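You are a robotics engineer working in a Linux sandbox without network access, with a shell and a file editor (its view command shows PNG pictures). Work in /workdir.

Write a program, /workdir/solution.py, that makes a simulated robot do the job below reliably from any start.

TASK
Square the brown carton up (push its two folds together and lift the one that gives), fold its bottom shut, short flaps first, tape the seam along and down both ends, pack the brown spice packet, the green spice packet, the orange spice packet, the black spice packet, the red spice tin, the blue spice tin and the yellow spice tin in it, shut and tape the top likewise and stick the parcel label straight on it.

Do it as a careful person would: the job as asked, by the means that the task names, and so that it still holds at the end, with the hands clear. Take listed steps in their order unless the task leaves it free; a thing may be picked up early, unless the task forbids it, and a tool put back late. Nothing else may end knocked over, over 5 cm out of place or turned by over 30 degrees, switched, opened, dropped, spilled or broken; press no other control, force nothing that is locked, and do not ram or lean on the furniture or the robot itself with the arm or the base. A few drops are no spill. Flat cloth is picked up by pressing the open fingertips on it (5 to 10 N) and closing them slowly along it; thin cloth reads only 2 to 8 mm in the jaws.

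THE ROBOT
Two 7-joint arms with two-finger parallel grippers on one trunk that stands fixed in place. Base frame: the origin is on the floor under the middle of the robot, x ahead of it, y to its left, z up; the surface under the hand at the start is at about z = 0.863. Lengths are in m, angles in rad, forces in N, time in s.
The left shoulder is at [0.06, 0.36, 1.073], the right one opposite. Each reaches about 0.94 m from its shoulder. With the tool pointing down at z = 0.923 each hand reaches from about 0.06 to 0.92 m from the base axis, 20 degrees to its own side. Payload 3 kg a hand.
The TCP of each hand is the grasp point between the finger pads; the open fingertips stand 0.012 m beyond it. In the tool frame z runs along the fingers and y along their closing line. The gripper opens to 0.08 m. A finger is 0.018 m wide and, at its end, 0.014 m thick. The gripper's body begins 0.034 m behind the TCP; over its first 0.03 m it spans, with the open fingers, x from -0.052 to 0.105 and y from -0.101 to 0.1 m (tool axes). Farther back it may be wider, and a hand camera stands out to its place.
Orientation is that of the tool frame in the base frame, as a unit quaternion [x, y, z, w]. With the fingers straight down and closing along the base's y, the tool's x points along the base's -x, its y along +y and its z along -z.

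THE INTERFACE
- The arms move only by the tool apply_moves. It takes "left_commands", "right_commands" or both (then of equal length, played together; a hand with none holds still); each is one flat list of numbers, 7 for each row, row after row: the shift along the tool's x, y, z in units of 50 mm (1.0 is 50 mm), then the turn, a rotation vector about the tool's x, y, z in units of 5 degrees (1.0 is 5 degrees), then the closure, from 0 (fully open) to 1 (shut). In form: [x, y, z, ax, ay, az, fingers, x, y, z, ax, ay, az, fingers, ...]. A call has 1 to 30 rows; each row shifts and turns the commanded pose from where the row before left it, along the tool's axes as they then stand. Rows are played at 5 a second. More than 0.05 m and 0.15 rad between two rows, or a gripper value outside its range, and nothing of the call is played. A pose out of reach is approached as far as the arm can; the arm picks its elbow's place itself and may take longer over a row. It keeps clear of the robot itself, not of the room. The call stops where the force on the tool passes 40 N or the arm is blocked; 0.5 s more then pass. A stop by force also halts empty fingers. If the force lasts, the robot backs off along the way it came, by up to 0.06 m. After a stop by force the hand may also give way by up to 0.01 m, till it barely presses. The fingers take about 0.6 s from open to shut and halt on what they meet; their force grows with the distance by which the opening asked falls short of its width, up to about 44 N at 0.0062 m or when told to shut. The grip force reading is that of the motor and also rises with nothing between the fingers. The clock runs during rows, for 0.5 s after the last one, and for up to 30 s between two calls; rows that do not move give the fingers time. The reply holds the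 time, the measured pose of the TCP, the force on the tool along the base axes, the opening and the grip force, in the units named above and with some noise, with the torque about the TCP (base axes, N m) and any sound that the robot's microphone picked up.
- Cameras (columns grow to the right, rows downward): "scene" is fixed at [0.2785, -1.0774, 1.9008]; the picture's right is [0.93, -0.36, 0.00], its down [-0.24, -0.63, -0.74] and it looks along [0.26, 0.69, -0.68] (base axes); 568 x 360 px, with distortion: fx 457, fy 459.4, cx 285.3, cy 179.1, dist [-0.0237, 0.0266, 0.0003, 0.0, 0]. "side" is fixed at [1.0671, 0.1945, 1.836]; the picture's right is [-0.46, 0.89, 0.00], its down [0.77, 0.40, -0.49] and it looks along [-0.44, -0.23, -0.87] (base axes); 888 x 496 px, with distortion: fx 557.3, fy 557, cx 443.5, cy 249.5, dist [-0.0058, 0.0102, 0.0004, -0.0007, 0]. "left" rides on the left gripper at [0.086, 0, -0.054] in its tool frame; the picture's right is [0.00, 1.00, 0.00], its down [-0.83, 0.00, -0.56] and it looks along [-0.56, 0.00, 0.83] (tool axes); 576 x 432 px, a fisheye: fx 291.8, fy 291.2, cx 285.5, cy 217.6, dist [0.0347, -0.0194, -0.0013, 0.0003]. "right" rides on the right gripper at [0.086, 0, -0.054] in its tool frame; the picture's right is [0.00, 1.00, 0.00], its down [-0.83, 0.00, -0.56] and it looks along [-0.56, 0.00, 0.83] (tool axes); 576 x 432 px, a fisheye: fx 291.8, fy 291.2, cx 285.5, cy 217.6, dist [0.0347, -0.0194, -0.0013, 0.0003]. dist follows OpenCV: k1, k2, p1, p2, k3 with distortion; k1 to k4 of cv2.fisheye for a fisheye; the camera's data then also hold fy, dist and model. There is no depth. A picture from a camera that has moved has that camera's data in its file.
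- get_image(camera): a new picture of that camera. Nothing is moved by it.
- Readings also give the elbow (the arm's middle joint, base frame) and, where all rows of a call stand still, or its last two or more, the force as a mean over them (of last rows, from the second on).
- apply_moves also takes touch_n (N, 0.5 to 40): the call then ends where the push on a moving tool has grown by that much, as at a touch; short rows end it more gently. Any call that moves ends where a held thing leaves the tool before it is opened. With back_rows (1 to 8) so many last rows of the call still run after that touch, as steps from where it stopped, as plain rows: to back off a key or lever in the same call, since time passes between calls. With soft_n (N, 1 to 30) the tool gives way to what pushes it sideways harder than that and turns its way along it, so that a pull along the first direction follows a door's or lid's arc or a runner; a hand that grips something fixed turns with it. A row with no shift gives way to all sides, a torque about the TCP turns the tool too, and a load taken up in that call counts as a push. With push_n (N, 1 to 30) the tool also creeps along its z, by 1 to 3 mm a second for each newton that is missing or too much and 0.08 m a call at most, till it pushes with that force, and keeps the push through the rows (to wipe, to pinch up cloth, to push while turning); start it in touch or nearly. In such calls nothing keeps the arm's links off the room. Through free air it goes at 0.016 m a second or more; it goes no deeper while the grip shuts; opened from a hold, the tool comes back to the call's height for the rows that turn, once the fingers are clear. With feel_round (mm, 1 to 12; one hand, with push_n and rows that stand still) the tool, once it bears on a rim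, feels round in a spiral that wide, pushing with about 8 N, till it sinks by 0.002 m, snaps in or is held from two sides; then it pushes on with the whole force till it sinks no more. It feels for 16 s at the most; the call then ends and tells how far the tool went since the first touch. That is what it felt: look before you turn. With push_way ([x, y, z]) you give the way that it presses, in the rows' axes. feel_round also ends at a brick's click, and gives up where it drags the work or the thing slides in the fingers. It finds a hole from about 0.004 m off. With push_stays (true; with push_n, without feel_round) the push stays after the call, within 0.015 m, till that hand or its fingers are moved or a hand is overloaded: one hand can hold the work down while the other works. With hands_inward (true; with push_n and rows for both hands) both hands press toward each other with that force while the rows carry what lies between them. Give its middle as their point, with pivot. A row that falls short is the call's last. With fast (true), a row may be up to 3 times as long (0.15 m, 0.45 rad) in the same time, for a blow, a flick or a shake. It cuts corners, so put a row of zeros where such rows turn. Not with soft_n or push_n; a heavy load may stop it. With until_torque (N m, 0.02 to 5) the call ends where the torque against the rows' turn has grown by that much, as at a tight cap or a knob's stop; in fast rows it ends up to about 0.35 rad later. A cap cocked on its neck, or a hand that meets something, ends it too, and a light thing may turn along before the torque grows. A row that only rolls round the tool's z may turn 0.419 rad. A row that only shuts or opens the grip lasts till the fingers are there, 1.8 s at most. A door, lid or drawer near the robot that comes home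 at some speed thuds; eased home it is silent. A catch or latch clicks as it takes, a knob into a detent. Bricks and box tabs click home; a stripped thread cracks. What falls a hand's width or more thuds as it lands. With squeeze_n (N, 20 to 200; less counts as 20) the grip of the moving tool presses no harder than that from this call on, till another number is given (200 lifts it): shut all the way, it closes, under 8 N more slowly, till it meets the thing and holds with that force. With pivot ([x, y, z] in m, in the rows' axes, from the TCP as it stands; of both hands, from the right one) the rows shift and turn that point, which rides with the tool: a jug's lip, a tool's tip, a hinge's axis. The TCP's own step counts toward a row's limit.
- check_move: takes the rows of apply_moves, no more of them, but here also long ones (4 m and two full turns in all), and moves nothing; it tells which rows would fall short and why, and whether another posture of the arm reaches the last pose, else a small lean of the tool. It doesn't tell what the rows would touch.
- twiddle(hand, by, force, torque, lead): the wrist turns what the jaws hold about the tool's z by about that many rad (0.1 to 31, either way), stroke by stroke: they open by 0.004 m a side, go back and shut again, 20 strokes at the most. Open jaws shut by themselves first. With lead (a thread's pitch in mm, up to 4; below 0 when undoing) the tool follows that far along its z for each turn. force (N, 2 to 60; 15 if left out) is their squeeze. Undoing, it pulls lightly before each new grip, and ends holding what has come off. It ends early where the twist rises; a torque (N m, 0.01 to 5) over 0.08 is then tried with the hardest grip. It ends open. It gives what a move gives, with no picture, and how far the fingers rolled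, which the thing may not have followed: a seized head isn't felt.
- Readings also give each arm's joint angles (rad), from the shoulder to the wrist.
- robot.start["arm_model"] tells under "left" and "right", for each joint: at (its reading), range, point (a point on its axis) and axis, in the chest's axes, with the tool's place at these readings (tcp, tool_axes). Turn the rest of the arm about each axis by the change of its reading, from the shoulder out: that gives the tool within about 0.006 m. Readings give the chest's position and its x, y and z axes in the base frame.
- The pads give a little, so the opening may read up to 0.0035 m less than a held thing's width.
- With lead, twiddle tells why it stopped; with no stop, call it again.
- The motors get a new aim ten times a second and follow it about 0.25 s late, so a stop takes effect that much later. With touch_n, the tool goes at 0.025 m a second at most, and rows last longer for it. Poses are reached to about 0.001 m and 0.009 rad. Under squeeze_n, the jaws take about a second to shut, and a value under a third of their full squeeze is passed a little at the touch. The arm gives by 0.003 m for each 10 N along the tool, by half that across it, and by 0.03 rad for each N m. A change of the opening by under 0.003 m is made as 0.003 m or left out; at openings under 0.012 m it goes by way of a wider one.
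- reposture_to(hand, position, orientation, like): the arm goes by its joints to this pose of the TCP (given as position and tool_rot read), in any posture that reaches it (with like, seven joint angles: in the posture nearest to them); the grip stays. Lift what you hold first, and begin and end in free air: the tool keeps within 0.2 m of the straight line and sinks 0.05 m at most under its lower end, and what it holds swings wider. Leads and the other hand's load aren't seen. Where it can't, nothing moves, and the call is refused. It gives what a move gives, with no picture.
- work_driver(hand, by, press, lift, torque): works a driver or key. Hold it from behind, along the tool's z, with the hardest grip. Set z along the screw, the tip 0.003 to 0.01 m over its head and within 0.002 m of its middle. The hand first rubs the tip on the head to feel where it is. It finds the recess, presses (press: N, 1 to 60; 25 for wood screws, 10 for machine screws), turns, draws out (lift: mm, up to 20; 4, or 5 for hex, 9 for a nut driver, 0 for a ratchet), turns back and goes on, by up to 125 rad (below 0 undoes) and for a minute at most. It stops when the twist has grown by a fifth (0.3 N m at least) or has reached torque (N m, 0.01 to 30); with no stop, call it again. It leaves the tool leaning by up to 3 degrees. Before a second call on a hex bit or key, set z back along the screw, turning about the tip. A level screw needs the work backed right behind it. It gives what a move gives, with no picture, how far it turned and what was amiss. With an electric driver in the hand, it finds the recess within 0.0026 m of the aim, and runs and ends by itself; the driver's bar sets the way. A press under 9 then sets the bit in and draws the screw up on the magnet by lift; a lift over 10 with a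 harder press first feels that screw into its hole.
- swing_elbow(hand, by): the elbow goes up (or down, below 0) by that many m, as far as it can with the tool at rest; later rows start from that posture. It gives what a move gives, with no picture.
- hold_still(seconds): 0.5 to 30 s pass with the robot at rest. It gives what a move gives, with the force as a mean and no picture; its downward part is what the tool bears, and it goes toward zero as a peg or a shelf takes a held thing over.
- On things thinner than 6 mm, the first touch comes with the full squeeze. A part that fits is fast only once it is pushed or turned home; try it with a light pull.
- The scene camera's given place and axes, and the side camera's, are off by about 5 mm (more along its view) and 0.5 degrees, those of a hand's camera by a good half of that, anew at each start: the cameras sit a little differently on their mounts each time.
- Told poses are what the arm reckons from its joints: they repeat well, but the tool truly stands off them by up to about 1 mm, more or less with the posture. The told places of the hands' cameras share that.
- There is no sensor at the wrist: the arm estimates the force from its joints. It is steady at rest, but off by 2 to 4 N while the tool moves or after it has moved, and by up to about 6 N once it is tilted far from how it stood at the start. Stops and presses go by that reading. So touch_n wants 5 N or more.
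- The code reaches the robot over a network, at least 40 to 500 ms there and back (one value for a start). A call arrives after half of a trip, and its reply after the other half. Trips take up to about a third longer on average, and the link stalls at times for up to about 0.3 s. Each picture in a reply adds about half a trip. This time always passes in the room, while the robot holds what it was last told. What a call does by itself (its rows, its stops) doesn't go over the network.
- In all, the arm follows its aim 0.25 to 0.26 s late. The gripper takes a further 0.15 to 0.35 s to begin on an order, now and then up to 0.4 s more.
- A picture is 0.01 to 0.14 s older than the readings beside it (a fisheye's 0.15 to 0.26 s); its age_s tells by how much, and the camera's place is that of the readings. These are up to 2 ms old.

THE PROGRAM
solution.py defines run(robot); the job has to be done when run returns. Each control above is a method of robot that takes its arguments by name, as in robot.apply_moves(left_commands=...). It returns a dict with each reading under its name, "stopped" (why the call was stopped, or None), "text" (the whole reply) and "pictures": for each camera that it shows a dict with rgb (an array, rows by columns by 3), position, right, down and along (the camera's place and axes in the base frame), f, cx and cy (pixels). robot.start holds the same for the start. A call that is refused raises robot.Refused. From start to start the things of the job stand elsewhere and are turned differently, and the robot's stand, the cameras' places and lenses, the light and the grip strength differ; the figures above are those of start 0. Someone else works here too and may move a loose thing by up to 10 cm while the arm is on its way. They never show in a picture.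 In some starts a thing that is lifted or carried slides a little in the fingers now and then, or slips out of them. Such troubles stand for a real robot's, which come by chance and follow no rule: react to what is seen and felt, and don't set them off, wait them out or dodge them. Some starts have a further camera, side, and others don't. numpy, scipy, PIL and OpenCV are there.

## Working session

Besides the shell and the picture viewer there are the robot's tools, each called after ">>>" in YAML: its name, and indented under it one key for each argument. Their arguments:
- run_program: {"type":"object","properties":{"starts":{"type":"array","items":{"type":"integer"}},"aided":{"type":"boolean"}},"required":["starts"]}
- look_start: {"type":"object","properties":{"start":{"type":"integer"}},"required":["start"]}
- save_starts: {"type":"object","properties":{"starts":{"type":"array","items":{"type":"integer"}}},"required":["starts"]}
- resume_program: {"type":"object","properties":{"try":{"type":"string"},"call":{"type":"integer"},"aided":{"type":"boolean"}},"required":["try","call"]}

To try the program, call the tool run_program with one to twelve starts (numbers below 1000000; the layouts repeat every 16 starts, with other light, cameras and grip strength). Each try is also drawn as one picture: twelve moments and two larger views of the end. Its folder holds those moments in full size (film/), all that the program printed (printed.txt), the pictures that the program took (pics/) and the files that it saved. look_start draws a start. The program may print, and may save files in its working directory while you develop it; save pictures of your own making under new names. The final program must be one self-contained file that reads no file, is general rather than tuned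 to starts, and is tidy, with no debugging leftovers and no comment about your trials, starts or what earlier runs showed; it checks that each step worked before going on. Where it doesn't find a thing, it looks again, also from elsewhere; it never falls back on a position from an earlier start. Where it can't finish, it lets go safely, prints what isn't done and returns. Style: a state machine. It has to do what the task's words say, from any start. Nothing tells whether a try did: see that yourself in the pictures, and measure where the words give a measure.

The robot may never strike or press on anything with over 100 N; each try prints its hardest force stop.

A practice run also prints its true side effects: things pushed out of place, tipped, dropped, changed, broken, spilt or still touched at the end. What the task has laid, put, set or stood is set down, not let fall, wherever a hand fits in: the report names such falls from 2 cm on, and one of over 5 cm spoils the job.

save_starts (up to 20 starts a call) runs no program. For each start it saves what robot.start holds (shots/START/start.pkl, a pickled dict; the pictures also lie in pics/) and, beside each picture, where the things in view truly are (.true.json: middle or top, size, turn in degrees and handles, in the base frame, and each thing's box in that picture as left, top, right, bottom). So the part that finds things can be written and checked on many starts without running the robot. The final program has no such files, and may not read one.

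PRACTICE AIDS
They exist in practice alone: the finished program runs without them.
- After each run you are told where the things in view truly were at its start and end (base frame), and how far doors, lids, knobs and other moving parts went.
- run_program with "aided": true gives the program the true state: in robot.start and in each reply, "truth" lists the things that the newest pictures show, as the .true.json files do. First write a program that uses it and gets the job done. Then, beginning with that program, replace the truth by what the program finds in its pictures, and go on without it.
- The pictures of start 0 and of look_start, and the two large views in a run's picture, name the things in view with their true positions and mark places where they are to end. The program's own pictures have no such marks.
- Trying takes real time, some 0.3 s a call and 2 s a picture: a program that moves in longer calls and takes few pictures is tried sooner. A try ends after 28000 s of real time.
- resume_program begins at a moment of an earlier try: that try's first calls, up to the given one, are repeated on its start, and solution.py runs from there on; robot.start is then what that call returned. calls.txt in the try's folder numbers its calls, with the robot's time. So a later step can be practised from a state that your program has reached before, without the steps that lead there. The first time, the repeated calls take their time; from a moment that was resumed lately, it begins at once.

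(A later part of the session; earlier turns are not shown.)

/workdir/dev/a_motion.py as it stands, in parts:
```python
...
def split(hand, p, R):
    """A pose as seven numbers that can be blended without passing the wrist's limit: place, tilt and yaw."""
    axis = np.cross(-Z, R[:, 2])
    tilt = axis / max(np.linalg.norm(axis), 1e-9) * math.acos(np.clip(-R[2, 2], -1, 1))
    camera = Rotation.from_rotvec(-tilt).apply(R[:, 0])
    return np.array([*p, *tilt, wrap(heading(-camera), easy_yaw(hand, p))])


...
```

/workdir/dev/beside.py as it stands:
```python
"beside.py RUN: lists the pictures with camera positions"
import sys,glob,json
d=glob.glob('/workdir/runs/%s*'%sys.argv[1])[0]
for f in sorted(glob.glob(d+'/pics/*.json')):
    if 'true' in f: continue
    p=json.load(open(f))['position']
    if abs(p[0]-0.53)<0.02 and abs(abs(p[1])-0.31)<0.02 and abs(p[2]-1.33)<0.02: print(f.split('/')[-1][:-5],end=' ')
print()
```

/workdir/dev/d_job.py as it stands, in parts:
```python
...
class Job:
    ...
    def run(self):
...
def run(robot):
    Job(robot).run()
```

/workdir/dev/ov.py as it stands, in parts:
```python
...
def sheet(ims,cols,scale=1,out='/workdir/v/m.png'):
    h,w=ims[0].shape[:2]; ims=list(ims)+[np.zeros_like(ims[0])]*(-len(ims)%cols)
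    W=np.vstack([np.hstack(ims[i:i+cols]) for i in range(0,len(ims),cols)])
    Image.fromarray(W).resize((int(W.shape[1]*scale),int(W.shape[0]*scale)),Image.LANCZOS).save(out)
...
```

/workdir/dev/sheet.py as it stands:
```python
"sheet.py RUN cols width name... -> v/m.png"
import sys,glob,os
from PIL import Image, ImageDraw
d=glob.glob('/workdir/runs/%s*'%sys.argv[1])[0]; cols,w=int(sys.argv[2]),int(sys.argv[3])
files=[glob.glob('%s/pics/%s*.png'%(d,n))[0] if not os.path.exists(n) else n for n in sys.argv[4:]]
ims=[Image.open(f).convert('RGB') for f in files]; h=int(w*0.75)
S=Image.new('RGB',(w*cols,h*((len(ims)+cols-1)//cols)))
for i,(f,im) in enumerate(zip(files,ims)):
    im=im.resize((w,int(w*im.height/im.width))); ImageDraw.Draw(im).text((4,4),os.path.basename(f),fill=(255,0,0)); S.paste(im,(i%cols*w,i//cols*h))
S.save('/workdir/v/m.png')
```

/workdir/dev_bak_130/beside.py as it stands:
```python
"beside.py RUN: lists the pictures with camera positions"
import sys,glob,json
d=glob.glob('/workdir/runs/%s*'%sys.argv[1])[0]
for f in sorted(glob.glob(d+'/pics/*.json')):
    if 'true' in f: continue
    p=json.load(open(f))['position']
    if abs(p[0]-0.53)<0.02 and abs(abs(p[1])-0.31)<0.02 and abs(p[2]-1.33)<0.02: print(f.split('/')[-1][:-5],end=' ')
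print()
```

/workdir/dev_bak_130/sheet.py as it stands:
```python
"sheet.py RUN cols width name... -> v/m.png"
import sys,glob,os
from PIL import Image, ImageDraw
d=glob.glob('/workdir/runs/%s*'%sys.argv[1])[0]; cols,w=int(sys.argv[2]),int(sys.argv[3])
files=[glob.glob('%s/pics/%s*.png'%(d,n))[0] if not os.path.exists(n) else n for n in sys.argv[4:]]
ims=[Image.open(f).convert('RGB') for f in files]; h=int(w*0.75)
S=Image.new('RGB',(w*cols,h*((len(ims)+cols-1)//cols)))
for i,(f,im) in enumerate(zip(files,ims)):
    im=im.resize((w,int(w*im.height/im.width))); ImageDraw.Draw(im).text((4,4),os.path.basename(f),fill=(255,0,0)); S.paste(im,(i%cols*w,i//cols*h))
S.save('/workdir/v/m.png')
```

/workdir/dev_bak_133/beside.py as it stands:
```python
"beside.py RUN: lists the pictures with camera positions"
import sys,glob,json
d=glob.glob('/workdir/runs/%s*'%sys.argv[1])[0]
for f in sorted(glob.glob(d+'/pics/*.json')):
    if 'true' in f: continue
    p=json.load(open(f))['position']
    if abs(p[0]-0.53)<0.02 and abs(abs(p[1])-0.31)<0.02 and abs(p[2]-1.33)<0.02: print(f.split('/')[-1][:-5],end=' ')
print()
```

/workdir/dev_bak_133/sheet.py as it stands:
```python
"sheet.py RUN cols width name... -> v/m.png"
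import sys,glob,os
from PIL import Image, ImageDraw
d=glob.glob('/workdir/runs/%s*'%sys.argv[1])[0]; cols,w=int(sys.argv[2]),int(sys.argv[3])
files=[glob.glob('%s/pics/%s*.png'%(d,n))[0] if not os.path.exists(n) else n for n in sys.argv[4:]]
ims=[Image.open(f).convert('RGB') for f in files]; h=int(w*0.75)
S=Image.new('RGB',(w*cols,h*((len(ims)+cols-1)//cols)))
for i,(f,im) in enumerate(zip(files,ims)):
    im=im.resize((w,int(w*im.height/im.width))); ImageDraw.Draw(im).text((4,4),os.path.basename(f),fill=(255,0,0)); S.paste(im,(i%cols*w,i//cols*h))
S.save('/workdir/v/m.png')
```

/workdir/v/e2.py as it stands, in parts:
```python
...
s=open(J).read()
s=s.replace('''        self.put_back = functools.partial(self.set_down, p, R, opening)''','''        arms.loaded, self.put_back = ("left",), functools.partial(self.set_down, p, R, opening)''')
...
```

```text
truly, parts that move: brown carton back bottom flap turns from 90 (shut) to 0 (open) degrees: 0 at the start, -1.1 to 90.3 on the way, 90 at the end; brown carton back wall turns from 90 (shut) to 0 (open) degrees: 178 at the start, 90 to 178 on the way, 90.2 at the end; brown carton front bottom flap turns from 90 (shut) to 0 (open) degrees: 0 at the start, 0 to 90.3 on the way, 90 at the end; brown carton right bottom flap turns from 90 (shut) to 0 (open) degrees: -0 at the start, -1 to 119.8 on the way, 89.7 at the end; brown carton left bottom flap turns from 90 (shut) to 0 (open) degrees: 0 at the start, -0.5 to 119.8 on the way, 89.7 at the end; brown carton right wall turns from 90 (shut) to 0 (open) degrees: 2 at the start, 2 to 131.4 on the way, 89.8 at the end; brown carton right top flap turns from 90 (shut) to 0 (open) degrees: -0 at the start, -0.2 to 117.6 on the way, 90 at the end; brown carton left top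 flap turns from 90 (shut) to 0 (open) degrees: 0 at the start, -1.5 to 119.2 on the way, 90 at the end

start 140: the program ran to its end; ended at 1021 s after 439 calls; force stops 0; side effects: none; picture: runs/133_start140/film.png
truly, at the start (base frame, m): brown carton middle [0.602, 0.064, 0.865], turned -101.0 degrees; spice packet middle [0.744, 0.444, 0.882], turned 120.0 degrees; brown carton inside top [0.558, 0.072, 0.951], turned -101.0 degrees; spice packet middle [0.47, 0.273, 0.882], turned -100.0 degrees; spice packet middle [0.468, 0.425, 0.882], turned 10.0 degrees; spice packet middle [0.712, 0.275, 0.882], turned -146.0 degrees; spice tin middle [0.392, 0.135, 0.882], turned -170.0 degrees; spice tin middle [0.362, 0.234, 0.882], turned -122.0 degrees; spice tin middle [0.604, 0.298, 0.882], turned -111.0 degrees; parcel label middle [0.671, -0.505, 0.938], turned -93.0 degrees; brown carton back bottom flap middle [0.479, -0.086, 0.875], turned to 0.0 degrees (shut 90.0, open 0.0); brown carton back wall middle [0.571, -0.103, 0.875], turned to 178.0 degrees (shut 90.0, open 0.0); brown carton back top flap middle [0.663, -0.12, 0.875], turned to 0.0 degrees (shut 90.0, open 0.0); brown carton front bottom flap middle [0.51, 0.081, 0.865], turned to 0.0 degrees (shut 90.0, open 0.0); red tape gun middle [0.564, -0.334, 0.892], turned -3.0 degrees; brown carton left bottom flap middle [0.52, 0.115, 0.872], turned to 0.0 degrees (shut 90.0, open 0.0)
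truly, at the end (base frame, m): brown carton middle [0.534, -0.068, 0.915], turned 176.0 degrees; spice packet middle [0.632, 0.058, 0.889], turned -79.0 degrees; brown carton inside top [0.54, 0.018, 0.871], turned 176.0 degrees; spice packet middle [0.45, 0.068, 0.889], turned 77.0 degrees; spice packet middle [0.494, 0.061, 0.889], turned 78.0 degrees; spice packet middle [0.558, 0.056, 0.887], turned -93.0 degrees; spice tin middle [0.63, -0.013, 0.89], turned -178.0 degrees; spice tin middle [0.448, -0.002, 0.89], turned -150.0 degrees; spice tin middle [0.541, -0.009, 0.886], turned -150.0 degrees; parcel label middle [0.532, -0.021, 0.968], turned -94.0 degrees; label feeder middle [0.697, -0.506, 0.9], turned -93.0 degrees; red tape gun middle [0.571, -0.332, 0.892], turned -3.0 degrees; brown carton back top flap middle [0.542, 0.062, 0.966], turned to 90.2 degrees (shut 90.0, open 0.0); brown carton right top flap middle [0.461, 0.024, 0.962], turned to 89.9 degrees (shut 90.0, open 0.0); brown carton left top flap middle [0.618, 0.013, 0.962], turned to 89.9 degrees (shut 90.0, open 0.0); brown carton back wall middle [0.545, 0.105, 0.915], turned to 90.4 degrees (shut 90.0, open 0.0)
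truly, parts that move: brown carton back bottom flap turns from 90 (shut) to 0 (open) degrees: 0 at the start, -0.3 to 90.3 on the way, 90 at the end; brown carton back wall turns from 90 (shut) to 0 (open) degrees: 178 at the start, 90.4 to 178 on the way, 90.4 at the end; brown carton back top flap turns from 90 (shut) to 0 (open) degrees: 0 at the start, 0 to 90.3 on the way, 90.2 at the end; brown carton front bottom flap turns from 90 (shut) to 0 (open) degrees: 0 at the start, 0 to 90.3 on the way, 90 at the end; brown carton left bottom flap turns from 90 (shut) to 0 (open) degrees: 0 at the start, -0.4 to 119.2 on the way, 89.7 at the end; brown carton left wall turns from 90 (shut) to 0 (open) degrees: 2 at the start, 2 to 131.8 on the way, 89.6 at the end; brown carton left top flap turns from 90 (shut) to 0 (open) degrees: 0 at the start, -1.5 to 118.1 on the way, 89.9 at the end; brown carton front top flap turns from 90 (shut) to 0 (open) degrees: 0 at the start, 0 to 90.3 on the way, 90.2 at the end

start 141: the program ran to its end; ended at 1077 s after 476 calls; force stops 0; side effects: none; picture: runs/133_start141/film.png
truly, at the start (base frame, m): brown carton middle [0.66, -0.015, 0.865], turned -94.0 degrees; spice packet middle [0.698, 0.412, 0.882], turned -110.0 degrees; brown carton inside top [0.616, -0.012, 0.951], turned -94.0 degrees; spice packet middle [0.385, 0.196, 0.882], turned -85.0 degrees; spice packet middle [0.552, 0.324, 0.882], turned 158.0 degrees; spice packet middle [0.877, 0.267, 0.882], turned 15.0 degrees; spice tin middle [0.707, 0.309, 0.882], turned -158.0 degrees; spice tin middle [0.514, 0.207, 0.882], turned 66.0 degrees; spice tin middle [0.603, 0.212, 0.882], turned 60.0 degrees; parcel label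 middle [0.691, -0.551, 0.938], turned -88.0 degrees; brown carton back bottom flap middle [0.556, -0.178, 0.875], turned to 0.0 degrees (shut 90.0, open 0.0); brown carton back wall middle [0.65, -0.184, 0.875], turned to 178.0 degrees (shut 90.0, open 0.0); brown carton front bottom flap middle [0.567, -0.009, 0.865], turned to 0.0 degrees (shut 90.0, open 0.0); red tape gun middle [0.605, -0.378, 0.892], turned 12.0 degrees; brown carton back top flap middle [0.743, -0.19, 0.875], turned to 0.0 degrees (shut 90.0, open 0.0); brown carton left bottom flap middle [0.573, 0.026, 0.872], turned to 0.0 degrees (shut 90.0, open 0.0)
truly, at the end (base frame, m): brown carton middle [0.533, -0.068, 0.915], turned 176.0 degrees; spice packet middle [0.626, 0.056, 0.889], turned 103.0 degrees; brown carton inside top [0.539, 0.018, 0.871], turned 176.0 degrees; spice packet middle [0.45, 0.072, 0.889], turned 75.0 degrees; spice packet middle [0.495, 0.064, 0.889], turned -104.0 degrees; spice packet middle [0.555, 0.057, 0.887], turned 85.0 degrees; spice tin middle [0.627, -0.016, 0.89], turned 164.0 degrees; spice tin middle [0.447, -0.002, 0.89], turned 30.0 degrees; spice tin middle [0.535, -0.02, 0.886], turned 30.0 degrees; parcel label middle [0.532, -0.021, 0.968], turned -95.0 degrees; red tape gun middle [0.613, -0.374, 0.892], turned 12.0 degrees; label feeder middle [0.717, -0.55, 0.9], turned -88.0 degrees; brown carton back top flap middle [0.54, 0.062, 0.966], turned to 90.2 degrees (shut 90.0, open 0.0); brown carton right top flap middle [0.46, 0.025, 0.962], turned to 90.0 degrees (shut 90.0, open 0.0); brown carton left top flap middle [0.616, 0.011, 0.962], turned to 89.9 degrees (shut 90.0, open 0.0); brown carton back wall middle [0.543, 0.105, 0.915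], turned to 91.1 degrees (shut 90.0, open 0.0)
truly, parts that move: brown carton back bottom flap turns from 90 (shut) to 0 (open) degrees: 0 at the start, -0.5 to 90.3 on the way, 90 at the end; brown carton back wall turns from 90 (shut) to 0 (open) degrees: 178 at the start, 90.4 to 178 on the way, 91.1 at the end; brown carton front bottom flap turns from 90 (shut) to 0 (open) degrees: 0 at the start, 0 to 90.3 on the way, 90 at the end; brown carton back top flap turns from 90 (shut) to 0 (open) degrees: 0 at the start, 0 to 90.3 on the way, 90.2 at the end; brown carton left bottom flap turns from 90 (shut) to 0 (open) degrees: 0 at the start, -0.6 to 122.2 on the way, 89.7 at the end; brown carton left wall turns from 90 (shut) to 0 (open) degrees: 2 at the start, 2 to 132.2 on the way, 88.9 at the end; brown carton left top flap turns from 90 (shut) to 0 (open) degrees: 0 at the start, -1.5 to 118.3 on the way, 89.9 at the end; brown carton right bottom flap turns from 90 (shut) to 0 (open) degrees: -0 at the start, -2.2 to 117.1 on the way, 89.8 at the end

start 142: the program ran to its end; ended at 1302 s after 536 calls; force stops 0; side effects: none; picture: runs/133_start142/film.png
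truly, at the start (base frame, m): brown carton middle [0.636, -0.056, 0.865], turned -80.0 degrees; spice packet middle [0.773, 0.138, 0.882], turned 167.0 degrees; brown carton inside top [0.593, -0.064, 0.951], turned -80.0 degrees; spice packet middle [0.828, 0.215, 0.882], turned 14.0 degrees; spice packet middle [0.415, 0.107, 0.882], turned 137.0 degrees; spice packet middle [0.704, 0.316, 0.882], turned -113.0 degrees; spice tin middle [0.676, 0.222, 0.882], turned -61.0 degrees; spice tin middle [0.581, 0.179, 0.882], turned -94.0 degrees; spice tin middle [0.561, 0.303, 0.882], turned -105.0 degrees; parcel label middle [0.676, -0.613, 0.938], turned -89.0 degrees; brown carton back bottom flap middle [0.574, -0.24, 0.875], turned to 0.0 degrees (shut 90.0, open 0.0); brown carton right bottom flap middle [0.584, -0.274, 0.868], turned to -0.0 degrees (shut 90.0, open 0.0); brown carton back wall middle [0.666, -0.223, 0.875], turned to 178.0 degrees (shut 90.0, open 0.0); brown carton right wall middle [0.672, -0.258, 0.868], turned to 2.0 degrees (shut 90.0, open 0.0); brown carton front bottom flap middle [0.544, -0.072, 0.865], turned to 0.0 degrees (shut 90.0, open 0.0); brown carton back top flap middle [0.758, -0.207, 0.875], turned to 0.0 degrees (shut 90.0, open 0.0)
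truly, at the end (base frame, m): brown carton middle [0.529, -0.068, 0.915], turned 175.0 degrees; brown carton inside top [0.536, 0.018, 0.871], turned 175.0 degrees; spice packet middle [0.49, 0.061, 0.889], turned -101.0 degrees; spice packet middle [0.554, 0.055, 0.887], turned 85.0 degrees; spice tin middle [0.625, -0.016, 0.89], turned -106.0 degrees; spice tin middle [0.445, -0.005, 0.89], turned -128.0 degrees; spice tin middle [0.536, -0.008, 0.886], turned -154.0 degrees; parcel label middle [0.532, -0.023, 0.968], turned -95.0 degrees; red tape gun middle [0.777, -0.459, 0.892], turned -3.0 degrees; brown carton back top flap middle [0.539, 0.062, 0.966], turned to 90.2 degrees (shut 90.0, open 0.0); label feeder middle [0.702, -0.613, 0.9], turned -89.0 degrees; brown carton right top flap middle [0.457, 0.025, 0.962], turned to 89.9 degrees (shut 90.0, open 0.0); brown carton left top flap middle [0.614, 0.012, 0.962], turned to 89.9 degrees (shut 90.0, open 0.0); brown carton back wall middle [0.542, 0.105, 0.915], turned to 90.5 degrees (shut 90.0, open 0.0); brown carton front top flap middle [0.533, -0.025, 0.966], turned to 90.2 degrees (shut 90.0, open 0.0)
truly, parts that move: brown carton back bottom flap turns from 90 (shut) to 0 (open) degrees: 0 at the start, -0.8 to 90.3 on the way, 90 at the end; brown carton right bottom flap turns from 90 (shut) to 0 (open) degrees: -0 at the start, -1.4 to 120.2 on the way, 89.7 at the end; brown carton back wall turns from 90 (shut) to 0 (open) degrees: 178 at the start, 90.2 to 178 on the way, 90.5 at the end; brown carton right wall turns from 90 (shut) to 0 (open) degrees: 2 at the start, 2 to 131.5 on the way, 89.5 at the end; brown carton front bottom flap turns from 90 (shut) to 0 (open) degrees: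 0 at the start, 0 to 90.3 on the way, 90 at the end; brown carton back top flap turns from 90 (shut) to 0 (open) degrees: 0 at the start, 0 to 90.3 on the way, 90.2 at the end; brown carton right top flap turns from 90 (shut) to 0 (open) degrees: -0 at the start, -0.3 to 117.2 on the way, 89.9 at the end; brown carton left bottom flap turns from 90 (shut) to 0 (open) degrees: 0 at the start, -0.7 to 120.3 on the way, 89.7 at the end
tape: the held thing has slipped out
pack: the held thing has slipped out

start 143: the program ran to its end; ended at 1185 s after 459 calls; force stops 0; side effects: none; picture: runs/133_start143/film.png
truly, at the start (base frame, m): brown carton middle [0.717, 0.068, 0.865], turned -112.0 degrees; spice packet middle [0.812, 0.264, 0.882], turned -168.0 degrees; brown carton inside top [0.676, 0.085, 0.951], turned -112.0 degrees; spice packet middle [0.691, 0.396, 0.882], turned -150.0 degrees; spice packet middle [0.856, 0.394, 0.882], turned 54.0 degrees; spice packet middle [0.924, 0.271, 0.882], turned 106.0 degrees; spice tin middle [0.586, 0.283, 0.882], turned -41.0 degrees; spice tin middle [0.529, 0.142, 0.882], turned 144.0 degrees; spice tin middle [0.525, 0.411, 0.882], turned 77.0 degrees; parcel label middle [0.717, -0.557, 0.938], turned -87.0 degrees; brown carton back bottom flap middle [0.566, -0.054, 0.875], turned to 0.0 degrees (shut 90.0, open 0.0); brown carton right bottom flap middle [0.556, -0.088, 0.868], turned to -0.0 degrees (shut 90.0, open 0.0); brown carton back wall middle [0.652, -0.089, 0.875], turned to 178.0 degrees (shut 90.0, open 0.0); brown carton front bottom flap middle [0.63, 0.103, 0.865], turned to 0.0 degrees (shut 90.0, open 0.0); brown carton left bottom flap middle [0.647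, 0.134, 0.872], turned to 0.0 degrees (shut 90.0, open 0.0); brown carton back top flap middle [0.739, -0.125, 0.875], turned to 0.0 degrees (shut 90.0, open 0.0)
truly, at the end (base frame, m): brown carton middle [0.527, -0.066, 0.915], turned 175.0 degrees; spice packet middle [0.624, 0.056, 0.889], turned -77.0 degrees; brown carton inside top [0.535, 0.02, 0.871], turned 175.0 degrees; spice packet middle [0.444, 0.072, 0.889], turned -105.0 degrees; spice packet middle [0.488, 0.065, 0.889], turned 75.0 degrees; spice packet middle [0.55, 0.059, 0.887], turned -95.0 degrees; spice tin middle [0.621, -0.014, 0.89], turned -83.0 degrees; spice tin middle [0.442, 0.003, 0.89], turned 96.0 degrees; spice tin middle [0.533, -0.008, 0.886], turned 17.0 degrees; parcel label middle [0.525, -0.02, 0.968], turned -94.0 degrees; red tape gun middle [0.65, -0.368, 0.892], turned 5.0 degrees; label feeder middle [0.743, -0.555, 0.9], turned -87.0 degrees; brown carton back top flap middle [0.534, 0.064, 0.966], turned to 90.2 degrees (shut 90.0, open 0.0); brown carton right top flap middle [0.454, 0.028, 0.962], turned to 89.9 degrees (shut 90.0, open 0.0); brown carton left top flap middle [0.611, 0.013, 0.962], turned to 89.9 degrees (shut 90.0, open 0.0); brown carton back wall middle [0.538, 0.107, 0.915], turned to 91.5 degrees (shut 90.0, open 0.0)
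truly, parts that move: brown carton back bottom flap turns from 90 (shut) to 0 (open) degrees: 0 at the start, -0.5 to 90.3 on the way, 90 at the end; brown carton right bottom flap turns from 90 (shut) to 0 (open) degrees: -0 at the start, -1.8 to 116.6 on the way, 89.7 at the end; brown carton back wall turns from 90 (shut) to 0 (open) degrees: 178 at the start, 89.8 to 178 on the way, 91.5 at the end; brown carton front bottom flap turns from 90 (shut) to 0 (open) degrees: 0 at the start, 0 to 90.3 on the way, 90 at the end; brown carton left bottom flap turns from 90 (shut) to 0 (open) degrees: 0 at the start, -1.1 to 120.4 on the way, 89.7 at the end; brown carton back top flap turns from 90 (shut) to 0 (open) degrees: 0 at the start, 0 to 90.3 on the way, 90.2 at the end; brown carton left wall turns from 90 (shut) to 0 (open) degrees: 2 at the start, 2 to 131.2 on the way, 88.5 at the end; brown carton left top flap turns from 90 (shut) to 0 (open) degrees: 0 at the start, -1.5 to 120.7 on the way, 89.9 at the end
clear: not where it was: blue

start 144: the program ran to its end; ended at 1114 s after 480 calls; force stops 0; side effects: none; picture: runs/133_start144/film.png
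truly, at the start (base frame, m): brown carton middle [0.641, -0.033, 0.865], turned -95.0 degrees; spice packet middle [0.612, 0.194, 0.882], turned -136.0 degrees; brown carton inside top [0.596, -0.029, 0.951], turned -95.0 degrees; spice packet middle [0.784, 0.318, 0.882], turned 28.0 degrees; spice packet middle [0.709, 0.173, 0.882], turned -159.0 degrees; spice packet middle [0.617, 0.358, 0.882], turned 15.0 degrees; spice tin middle [0.496, 0.38, 0.882], turned 55.0 degrees; spice tin middle [0.414, 0.138, 0.882], turned 64.0 degrees; spice tin middle [0.442, 0.253, 0.882], turned -59.0 degrees; parcel label middle [0.662, -0.548, 0.938], turned -79.0 degrees; brown carton back bottom flap middle [0.532, -0.194, 0.875], turned to 0.0 degrees (shut 90.0, open 0.0); brown carton front bottom flap middle [0.547, -0.025, 0.865], turned to 0.0 degrees (shut 90.0, open 0.0); brown carton right bottom flap middle [0.533, -0.229, 0.868], turned to -0.0 degrees (shut 90.0, open 0.0); brown carton back wall middle [0.626, -0.202, 0.875], turned to 178.0 degrees (shut 90.0, open 0.0); brown carton left bottom flap middle [0.554, 0.01, 0.872], turned to 0.0 degrees (shut 90.0, open 0.0); brown carton right wall middle [0.623, -0.237, 0.868], turned to 2.0 degrees (shut 90.0, open 0.0)
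truly, at the end (base frame, m): brown carton middle [0.53, -0.067, 0.915], turned 175.0 degrees; spice packet middle [0.631, 0.053, 0.889], turned -83.0 degrees; brown carton inside top [0.537, 0.02, 0.871], turned 175.0 degrees; spice packet middle [0.448, 0.071, 0.889], turned 77.0 degrees; spice packet middle [0.493, 0.063, 0.889], turned -103.0 degrees; spice packet middle [0.555, 0.057, 0.887], turned 86.0 degrees; spice tin middle [0.626, -0.015, 0.89], turned 6.0 degrees; spice tin middle [0.445, -0.005, 0.89], turned 52.0 degrees; spice tin middle [0.536, -0.009, 0.886], turned -90.0 degrees; parcel label middle [0.532, -0.02, 0.968], turned -94.0 degrees; red tape gun middle [0.734, -0.396, 0.892], turned 5.0 degrees; label feeder middle [0.687, -0.543, 0.9], turned -79.0 degrees; brown carton back top flap middle [0.54, 0.063, 0.966], turned to 90.2 degrees (shut 90.0, open 0.0); brown carton right top flap middle [0.458, 0.027, 0.962], turned to 90.0 degrees (shut 90.0, open 0.0); brown carton left top flap middle [0.615, 0.013, 0.962], turned to 90.0 degrees (shut 90.0, open 0.0); brown carton back wall middle [0.544, 0.107, 0.915], turned to 90.3 degrees (shut 90.0, open 0.0)
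truly, parts that move: brown carton back bottom flap turns from 90 (shut) to 0 (open) degrees: 0 at the start, -0.5 to 90.3 on the way, 90 at the end; brown carton front bottom flap turns from 90 (shut) to 0 (open) degrees: 0 at the start, 0 to 90.3 on the way, 90 at the end; brown carton right bottom flap turns from 90 (shut) to 0 (open) degrees: -0 at the start, -0.8 to 118.1 on the way, 89.7 at the end; brown carton back wall turns from 90 (shut) to 0 (open) degrees: 178 at the start, 90.2 to 178 on the way, 90.3 at the end; brown carton left bottom flap turns from 90 (shut) to 0 (open) degrees: 0 at the start, -1.1 to 116.5 on the way, 89.7 at the end; brown carton right wall turns from 90 (shut) to 0 (open) degrees: 2 at the start, 2 to 131.7 on the way, 89.7 at the end; brown carton right top flap turns from 90 (shut) to 0 (open) degrees: -0 at the start, -0.1 to 119.2 on the way, 90 at the end; brown carton back top flap turns from 90 (shut) to 0 (open) degrees: 0 at the start, 0 to 90.3 on the way, 90.2 at the end

start 145: the program ran to its end; ended at 1122 s after 487 calls; force stops 0; side effects: none; picture: runs/133_start145/film.png
truly, at the start (base frame, m): brown carton middle [0.629, -0.116, 0.865], turned -58.0 degrees; spice packet middle [0.874, 0.288, 0.882], turned -166.0 degrees; brown carton inside top [0.591, -0.14, 0.951], turned -58.0 degrees; spice packet middle [0.425, 0.051, 0.882], turned 24.0 degrees; spice packet middle [0.657, 0.184, 0.882], turned -171.0 degrees; spice packet middle [0.781, 0.154, 0.882], turned -97.0 degrees; spice tin middle [0.608, 0.086, 0.882], turned -100.0 degrees; spice tin middle [0.618, 0.307, 0.882], turned 50.0 degrees; spice tin middle [0.467, 0.267, 0.882], turned -22.0 degrees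; parcel label middle [0.767, -0.65, 0.938], turned -81.0 degrees; brown carton back bottom flap middle [0.639, -0.31, 0.875], turned to 0.0 degrees (shut 90.0, open 0.0); brown carton right bottom flap middle [0.661, -0.338, 0.868], turned to -0.0 degrees (shut 90.0, open 0.0); brown carton front bottom flap middle [0.549, -0.166, 0.865], turned to 0.0 degrees (shut 90.0, open 0.0); brown carton back wall middle [0.719, -0.26, 0.875], turned to 178.0 degrees (shut 90.0, open 0.0); brown carton left bottom flap middle [0.534, -0.134, 0.872], turned to 0.0 degrees (shut 90.0, open 0.0); brown carton left wall middle [0.61, -0.087, 0.872], turned to 2.0 degrees (shut 90.0, open 0.0)
truly, at the end (base frame, m): brown carton middle [0.531, -0.064, 0.915], turned 174.0 degrees; spice packet middle [0.626, 0.059, 0.889], turned -74.0 degrees; brown carton inside top [0.54, 0.023, 0.871], turned 174.0 degrees; spice packet middle [0.449, 0.078, 0.889], turned -106.0 degrees; spice packet middle [0.495, 0.069, 0.889], turned 74.0 degrees; spice packet middle [0.554, 0.06, 0.887], turned 85.0 degrees; spice tin middle [0.627, -0.015, 0.89], turned -152.0 degrees; spice tin middle [0.444, 0.008, 0.89], turned 5.0 degrees; spice tin middle [0.537, -0.006, 0.886], turned -54.0 degrees; parcel label middle [0.532, -0.017, 0.968], turned -96.0 degrees; red tape gun middle [0.558, -0.503, 0.892], turned 2.0 degrees; brown carton back top flap middle [0.538, 0.067, 0.966], turned to 90.2 degrees (shut 90.0, open 0.0); brown carton right top flap middle [0.458, 0.032, 0.962], turned to 89.9 degrees (shut 90.0, open 0.0); brown carton left top flap middle [0.615, 0.014, 0.962], turned to 89.9 degrees (shut 90.0, open 0.0); brown carton back wall middle [0.542, 0.11, 0.915], turned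 to 92.2 degrees (shut 90.0, open 0.0); brown carton front top flap middle [0.535, -0.021, 0.966], turned to 90.2 degrees (shut 90.0, open 0.0)
truly, parts that move: brown carton back bottom flap turns from 90 (shut) to 0 (open) degrees: 0 at the start, -0.9 to 90.3 on the way, 90 at the end; brown carton right bottom flap turns from 90 (shut) to 0 (open) degrees: -0 at the start, -1.4 to 115.5 on the way, 89.7 at the end; brown carton front bottom flap turns from 90 (shut) to 0 (open) degrees: 0 at the start, 0 to 90.3 on the way, 90 at the end; brown carton back wall turns from 90 (shut) to 0 (open) degrees: 178 at the start, 48.5 to 178 on the way, 92.2 at the end; brown carton left bottom flap turns from 90 (shut) to 0 (open) degrees: 0 at the start, -0.7 to 120.5 on the way, 89.7 at the end; brown carton left wall turns from 90 (shut) to 0 (open) degrees: 2 at the start, 2 to 131.5 on the way, 87.8 at the end; brown carton back top flap turns from 90 (shut) to 0 (open) degrees: 0 at the start, 0 to 90.3 on the way, 90.2 at the end; utensil drawer slides from 0 (shut) to 224 (open) mm: 0 at the start, 0 to 0 on the way, 0 at the end

start 146: the program ran to its end; ended at 1040 s after 453 calls; force stops 0; side effects: none; picture: runs/133_start146/film.png
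truly, at the start (base frame, m): brown carton middle [0.689, -0.019, 0.865], turned -90.0 degrees; spice packet middle [0.726, 0.163, 0.882], turned -81.0 degrees; brown carton inside top [0.644, -0.019, 0.951], turned -90.0 degrees; spice packet middle [0.905, 0.153, 0.882], turned -33.0 degrees; spice packet middle [0.818, 0.232, 0.882], turned -5.0 degrees; spice packet middle [0.631, 0.359, 0.882], turned -154.0 degrees; spice tin middle [0.589, 0.224, 0.882], turned 125.0 degrees; spice tin middle [0.443, 0.213, 0.882], turned -155.0 degrees; spice tin middle [0.667, 0.278, 0.882], turned -15.0 degrees; parcel label middle [0.746, -0.591, 0.938], turned -89.0 degrees; brown carton back bottom flap middle [0.596, -0.19, 0.875], turned to 0.0 degrees (shut 90.0, open 0.0); brown carton back wall middle [0.69, -0.189, 0.875], turned to 178.0 degrees (shut 90.0, open 0.0); brown carton right bottom flap middle [0.601, -0.225, 0.868], turned to -0.0 degrees (shut 90.0, open 0.0); brown carton right wall middle [0.69, -0.224, 0.868], turned to 2.0 degrees (shut 90.0, open 0.0); brown carton back top flap middle [0.784, -0.188, 0.875], turned to 0.0 degrees (shut 90.0, open 0.0); red tape gun middle [0.645, -0.414, 0.892], turned 9.0 degrees
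truly, at the end (base frame, m): brown carton middle [0.532, -0.068, 0.915], turned 175.0 degrees; spice packet middle [0.63, 0.056, 0.889], turned 100.0 degrees; brown carton inside top [0.539, 0.018, 0.871], turned 175.0 degrees; spice packet middle [0.447, 0.069, 0.889], turned 78.0 degrees; spice packet middle [0.491, 0.063, 0.889], turned 78.0 degrees; spice packet middle [0.555, 0.057, 0.887], turned -95.0 degrees; spice tin middle [0.627, -0.017, 0.89], turned 83.0 degrees; spice tin middle [0.447, 0.0, 0.89], turned 165.0 degrees; spice tin middle [0.537, -0.008, 0.886], turned -50.0 degrees; parcel label middle [0.53, -0.02, 0.968], turned -95.0 degrees; red tape gun middle [0.648, -0.413, 0.892], turned 9.0 degrees; brown carton back top flap middle [0.539, 0.062, 0.966], turned to 90.2 degrees (shut 90.0, open 0.0); label feeder middle [0.772, -0.591, 0.9], turned -89.0 degrees; brown carton right top flap middle [0.459, 0.026, 0.962], turned to 89.9 degrees (shut 90.0, open 0.0); brown carton left top flap middle [0.616, 0.011, 0.962], turned to 89.9 degrees (shut 90.0, open 0.0); brown carton back wall middle [0.543, 0.105, 0.915], turned to 91.2 degrees (shut 90.0, open 0.0)
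truly, parts that move: brown carton back bottom flap turns from 90 (shut) to 0 (open) degrees: 0 at the start, -0.3 to 90.3 on the way, 90 at the end; brown carton back wall turns from 90 (shut) to 0 (open) degrees: 178 at the start, 90.3 to 178 on the way, 91.2 at the end; brown carton right bottom flap turns from 90 (shut) to 0 (open) degrees: -0 at the start, -1.5 to 117 on the way, 89.7 at the end; brown carton right wall turns from 90 (shut) to 0 (open) degrees: 2 at the start, 2 to 131.8 on the way, 88.8 at the end; brown carton back top flap turns from 90 (shut) to 0 (open) degrees: 0 at the start, 0 to 90.3 on the way, 90.2 at the end; brown carton left wall turns from 90 (shut) to 0 (open) degrees: 2 at the start, 2 to 131.8 on the way, 88.8 at the end; brown carton left bottom flap turns from 90 (shut) to 0 (open) degrees: 0 at the start, -0.7 to 121.6 on the way, 89.7 at the end; brown carton left top flap turns from 90 (shut) to 0 (open) degrees: 0 at the start, -1.5 to 122.6 on the way, 89.9 at the end

start 147: the program ran to its end; ended at 1170 s after 499 calls; force stops 0; side effects: none; picture: runs/133_start147/film.png
truly, at the start (base frame, m): brown carton middle [0.559, -0.065, 0.865], turned -160.0 degrees; spice packet middle [0.725, 0.085, 0.882], turned -144.0 degrees; brown carton inside top [0.544, -0.023, 0.951], turned -160.0 degrees; spice packet middle [0.529, 0.157, 0.882], turned -87.0 degrees; spice packet middle [0.482, 0.28, 0.882], turned 118.0 degrees; spice packet middle [0.761, 0.348, 0.882], turned 143.0 degrees; spice tin middle [0.496, 0.448, 0.882], turned -153.0 degrees; spice tin middle [0.625, 0.27, 0.882], turned -81.0 degrees; spice tin middle [0.645, 0.346, 0.882], turned 117.0 degrees; parcel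 label middle [0.698, -0.514, 0.938], turned -82.0 degrees; brown carton left top flap middle [0.623, -0.137, 0.872], turned to 0.0 degrees (shut 90.0, open 0.0); brown carton front top flap middle [0.592, -0.153, 0.865], turned to 0.0 degrees (shut 90.0, open 0.0); brown carton left wall middle [0.592, -0.053, 0.872], turned to 2.0 degrees (shut 90.0, open 0.0); red tape gun middle [0.606, -0.338, 0.892], turned 11.0 degrees; brown carton left bottom flap middle [0.562, 0.032, 0.872], turned to 0.0 degrees (shut 90.0, open 0.0); brown carton front bottom flap middle [0.527, 0.023, 0.865], turned to 0.0 degrees (shut 90.0, open 0.0)
truly, at the end (base frame, m): brown carton middle [0.533, -0.069, 0.915], turned 175.0 degrees; spice packet middle [0.633, 0.055, 0.889], turned 98.0 degrees; brown carton inside top [0.54, 0.017, 0.871], turned 175.0 degrees; spice packet middle [0.449, 0.071, 0.889], turned 80.0 degrees; spice packet middle [0.493, 0.062, 0.889], turned -100.0 degrees; spice packet middle [0.557, 0.055, 0.887], turned -94.0 degrees; spice tin middle [0.629, -0.019, 0.89], turned 142.0 degrees; spice tin middle [0.449, -0.007, 0.89], turned -130.0 degrees; spice tin middle [0.541, -0.01, 0.886], turned 75.0 degrees; parcel label middle [0.534, -0.023, 0.968], turned -94.0 degrees; red tape gun middle [0.611, -0.336, 0.892], turned 11.0 degrees; label feeder middle [0.724, -0.51, 0.9], turned -82.0 degrees; brown carton back top flap middle [0.543, 0.061, 0.966], turned to 90.2 degrees (shut 90.0, open 0.0); brown carton right top flap middle [0.461, 0.024, 0.962], turned to 90.0 degrees (shut 90.0, open 0.0); brown carton left top flap middle [0.618, 0.011, 0.962], turned to 90.0 degrees (shut 90.0, open 0.0); brown carton back wall middle [0.546, 0.104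, 0.915], turned to 90.4 degrees (shut 90.0, open 0.0)
truly, parts that move: brown carton left top flap turns from 90 (shut) to 0 (open) degrees: 0 at the start, -1.5 to 118.2 on the way, 90 at the end; brown carton front top flap turns from 90 (shut) to 0 (open) degrees: 0 at the start, 0 to 90.3 on the way, 90.2 at the end; brown carton left wall turns from 90 (shut) to 0 (open) degrees: 2 at the start, 2 to 131.3 on the way, 89.6 at the end; brown carton left bottom flap turns from 90 (shut) to 0 (open) degrees: 0 at the start, -1 to 122.2 on the way, 89.7 at the end; brown carton front bottom flap turns from 90 (shut) to 0 (open) degrees: 0 at the start, 0 to 90.3 on the way, 90 at the end; brown carton back top flap turns from 90 (shut) to 0 (open) degrees: 0 at the start, 0 to 90.3 on the way, 90.2 at the end; brown carton back wall turns from 90 (shut) to 0 (open) degrees: 178 at the start, 90.4 to 178 on the way, 90.4 at the end; brown carton back bottom flap turns from 90 (shut) to 0 (open) degrees: 0 at the start, -1.5 to 90.3 on the way, 90 at the end
clear: not where it was: green

start 148: the program ran to its end; ended at 1258 s after 555 calls; force stops 0; side effects: none; picture: runs/133_start148/film.png
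truly, at the start (base frame, m): brown carton middle [0.627, -0.018, 0.865], turned -91.0 degrees; spice packet middle [0.581, 0.194, 0.882], turned -63.0 degrees; brown carton inside top [0.582, -0.017, 0.951], turned -91.0 degrees; spice packet middle [0.528, 0.305, 0.882], turned 166.0 degrees; spice packet middle [0.74, 0.237, 0.882], turned -49.0 degrees; spice packet middle [0.834, 0.336, 0.882], turned 168.0 degrees; spice tin middle [0.498, 0.204, 0.882], turned 84.0 degrees; spice tin middle [0.397, 0.052, 0.882], turned -33.0 degrees; spice tin middle [0.434, 0.32, 0.882], turned -63.0 degrees; parcel label middle [0.683, -0.546, 0.938], turned -93.0 degrees; brown carton back wall middle [0.624, -0.187, 0.875], turned to 178.0 degrees (shut 90.0, open 0.0); brown carton back bottom flap middle [0.53, -0.186, 0.875], turned to 0.0 degrees (shut 90.0, open 0.0); brown carton back top flap middle [0.718, -0.189, 0.875], turned to 0.0 degrees (shut 90.0, open 0.0); red tape gun middle [0.53, -0.39, 0.892], turned 13.0 degrees; brown carton front bottom flap middle [0.533, -0.016, 0.865], turned to 0.0 degrees (shut 90.0, open 0.0); brown carton left wall middle [0.628, 0.018, 0.872], turned to 2.0 degrees (shut 90.0, open 0.0)
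truly, at the end (base frame, m): brown carton middle [0.528, -0.067, 0.915], turned 175.0 degrees; spice packet middle [0.627, 0.056, 0.889], turned -78.0 degrees; brown carton inside top [0.535, 0.02, 0.871], turned 175.0 degrees; spice packet middle [0.445, 0.068, 0.889], turned -102.0 degrees; spice packet middle [0.489, 0.062, 0.889], turned 78.0 degrees; spice packet middle [0.554, 0.056, 0.887], turned -95.0 degrees; spice tin middle [0.624, -0.017, 0.89], turned 74.0 degrees; spice tin middle [0.443, -0.003, 0.89], turned -46.0 degrees; spice tin middle [0.534, -0.009, 0.886], turned -106.0 degrees; parcel label middle [0.528, -0.02, 0.968], turned -95.0 degrees; red tape gun middle [0.532, -0.39, 0.892], turned 13.0 degrees; label feeder middle [0.709, -0.547, 0.9], turned -93.0 degrees; brown carton back top flap middle [0.538, 0.063, 0.966], turned to 90.2 degrees (shut 90.0, open 0.0); brown carton right top flap middle [0.457, 0.026, 0.962], turned to 90.0 degrees (shut 90.0, open 0.0); brown carton left top flap middle [0.613, 0.014, 0.962], turned to 90.0 degrees (shut 90.0, open 0.0); brown carton back wall middle [0.542, 0.107, 0.915], turned to 90.2 degrees (shut 90.0, open 0.0)
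truly, parts that move: brown carton back wall turns from 90 (shut) to 0 (open) degrees: 178 at the start, 90.2 to 178 on the way, 90.2 at the end; brown carton back bottom flap turns from 90 (shut) to 0 (open) degrees: 0 at the start, -0.9 to 90.3 on the way, 90 at the end; brown carton back top flap turns from 90 (shut) to 0 (open) degrees: 0 at the start, 0 to 90.3 on the way, 90.2 at the end; brown carton front bottom flap turns from 90 (shut) to 0 (open) degrees: 0 at the start, 0 to 90.3 on the way, 90 at the end; brown carton left wall turns from 90 (shut) to 0 (open) degrees: 2 at the start, 2 to 131.5 on the way, 89.8 at the end; brown carton left bottom flap turns from 90 (shut) to 0 (open) degrees: 0 at the start, -1.1 to 118.1 on the way, 89.7 at the end; brown carton left top flap turns from 90 (shut) to 0 (open) degrees: 0 at the start, -1.5 to 120.1 on the way, 90 at the end; brown carton right wall turns from 90 (shut) to 0 (open) degrees: 2 at the start, 2 to 131.5 on the way, 89.8 at the end
pack: the held thing has slipped out
pack: the held thing has slipped out
pack: the held thing has slipped out
```

```bash
cd /workdir; python3 - <<'EOF'
import glob,os,subprocess
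b=subprocess.run('python3 dev/beside.py 133_start142',shell=True,capture_output=True,text=True).stdout.split()
p=glob.glob('/workdir/runs/133_start142/pics/%s.png'%b[-9])[0]; q=glob.glob('/workdir/runs/133_start142/pics/%s.png'%b[-8])[0]
fs=sorted(glob.glob('/workdir/runs/133_start138/pics/*.png'))
subprocess.run(['python3','dev/sheet.py','133_start138','3','540',p,q,sorted(glob.glob('/workdir/runs/133_start138/film/*.png'))[-1],*fs[-3:]])
EOF
```

```text
(no output)
```

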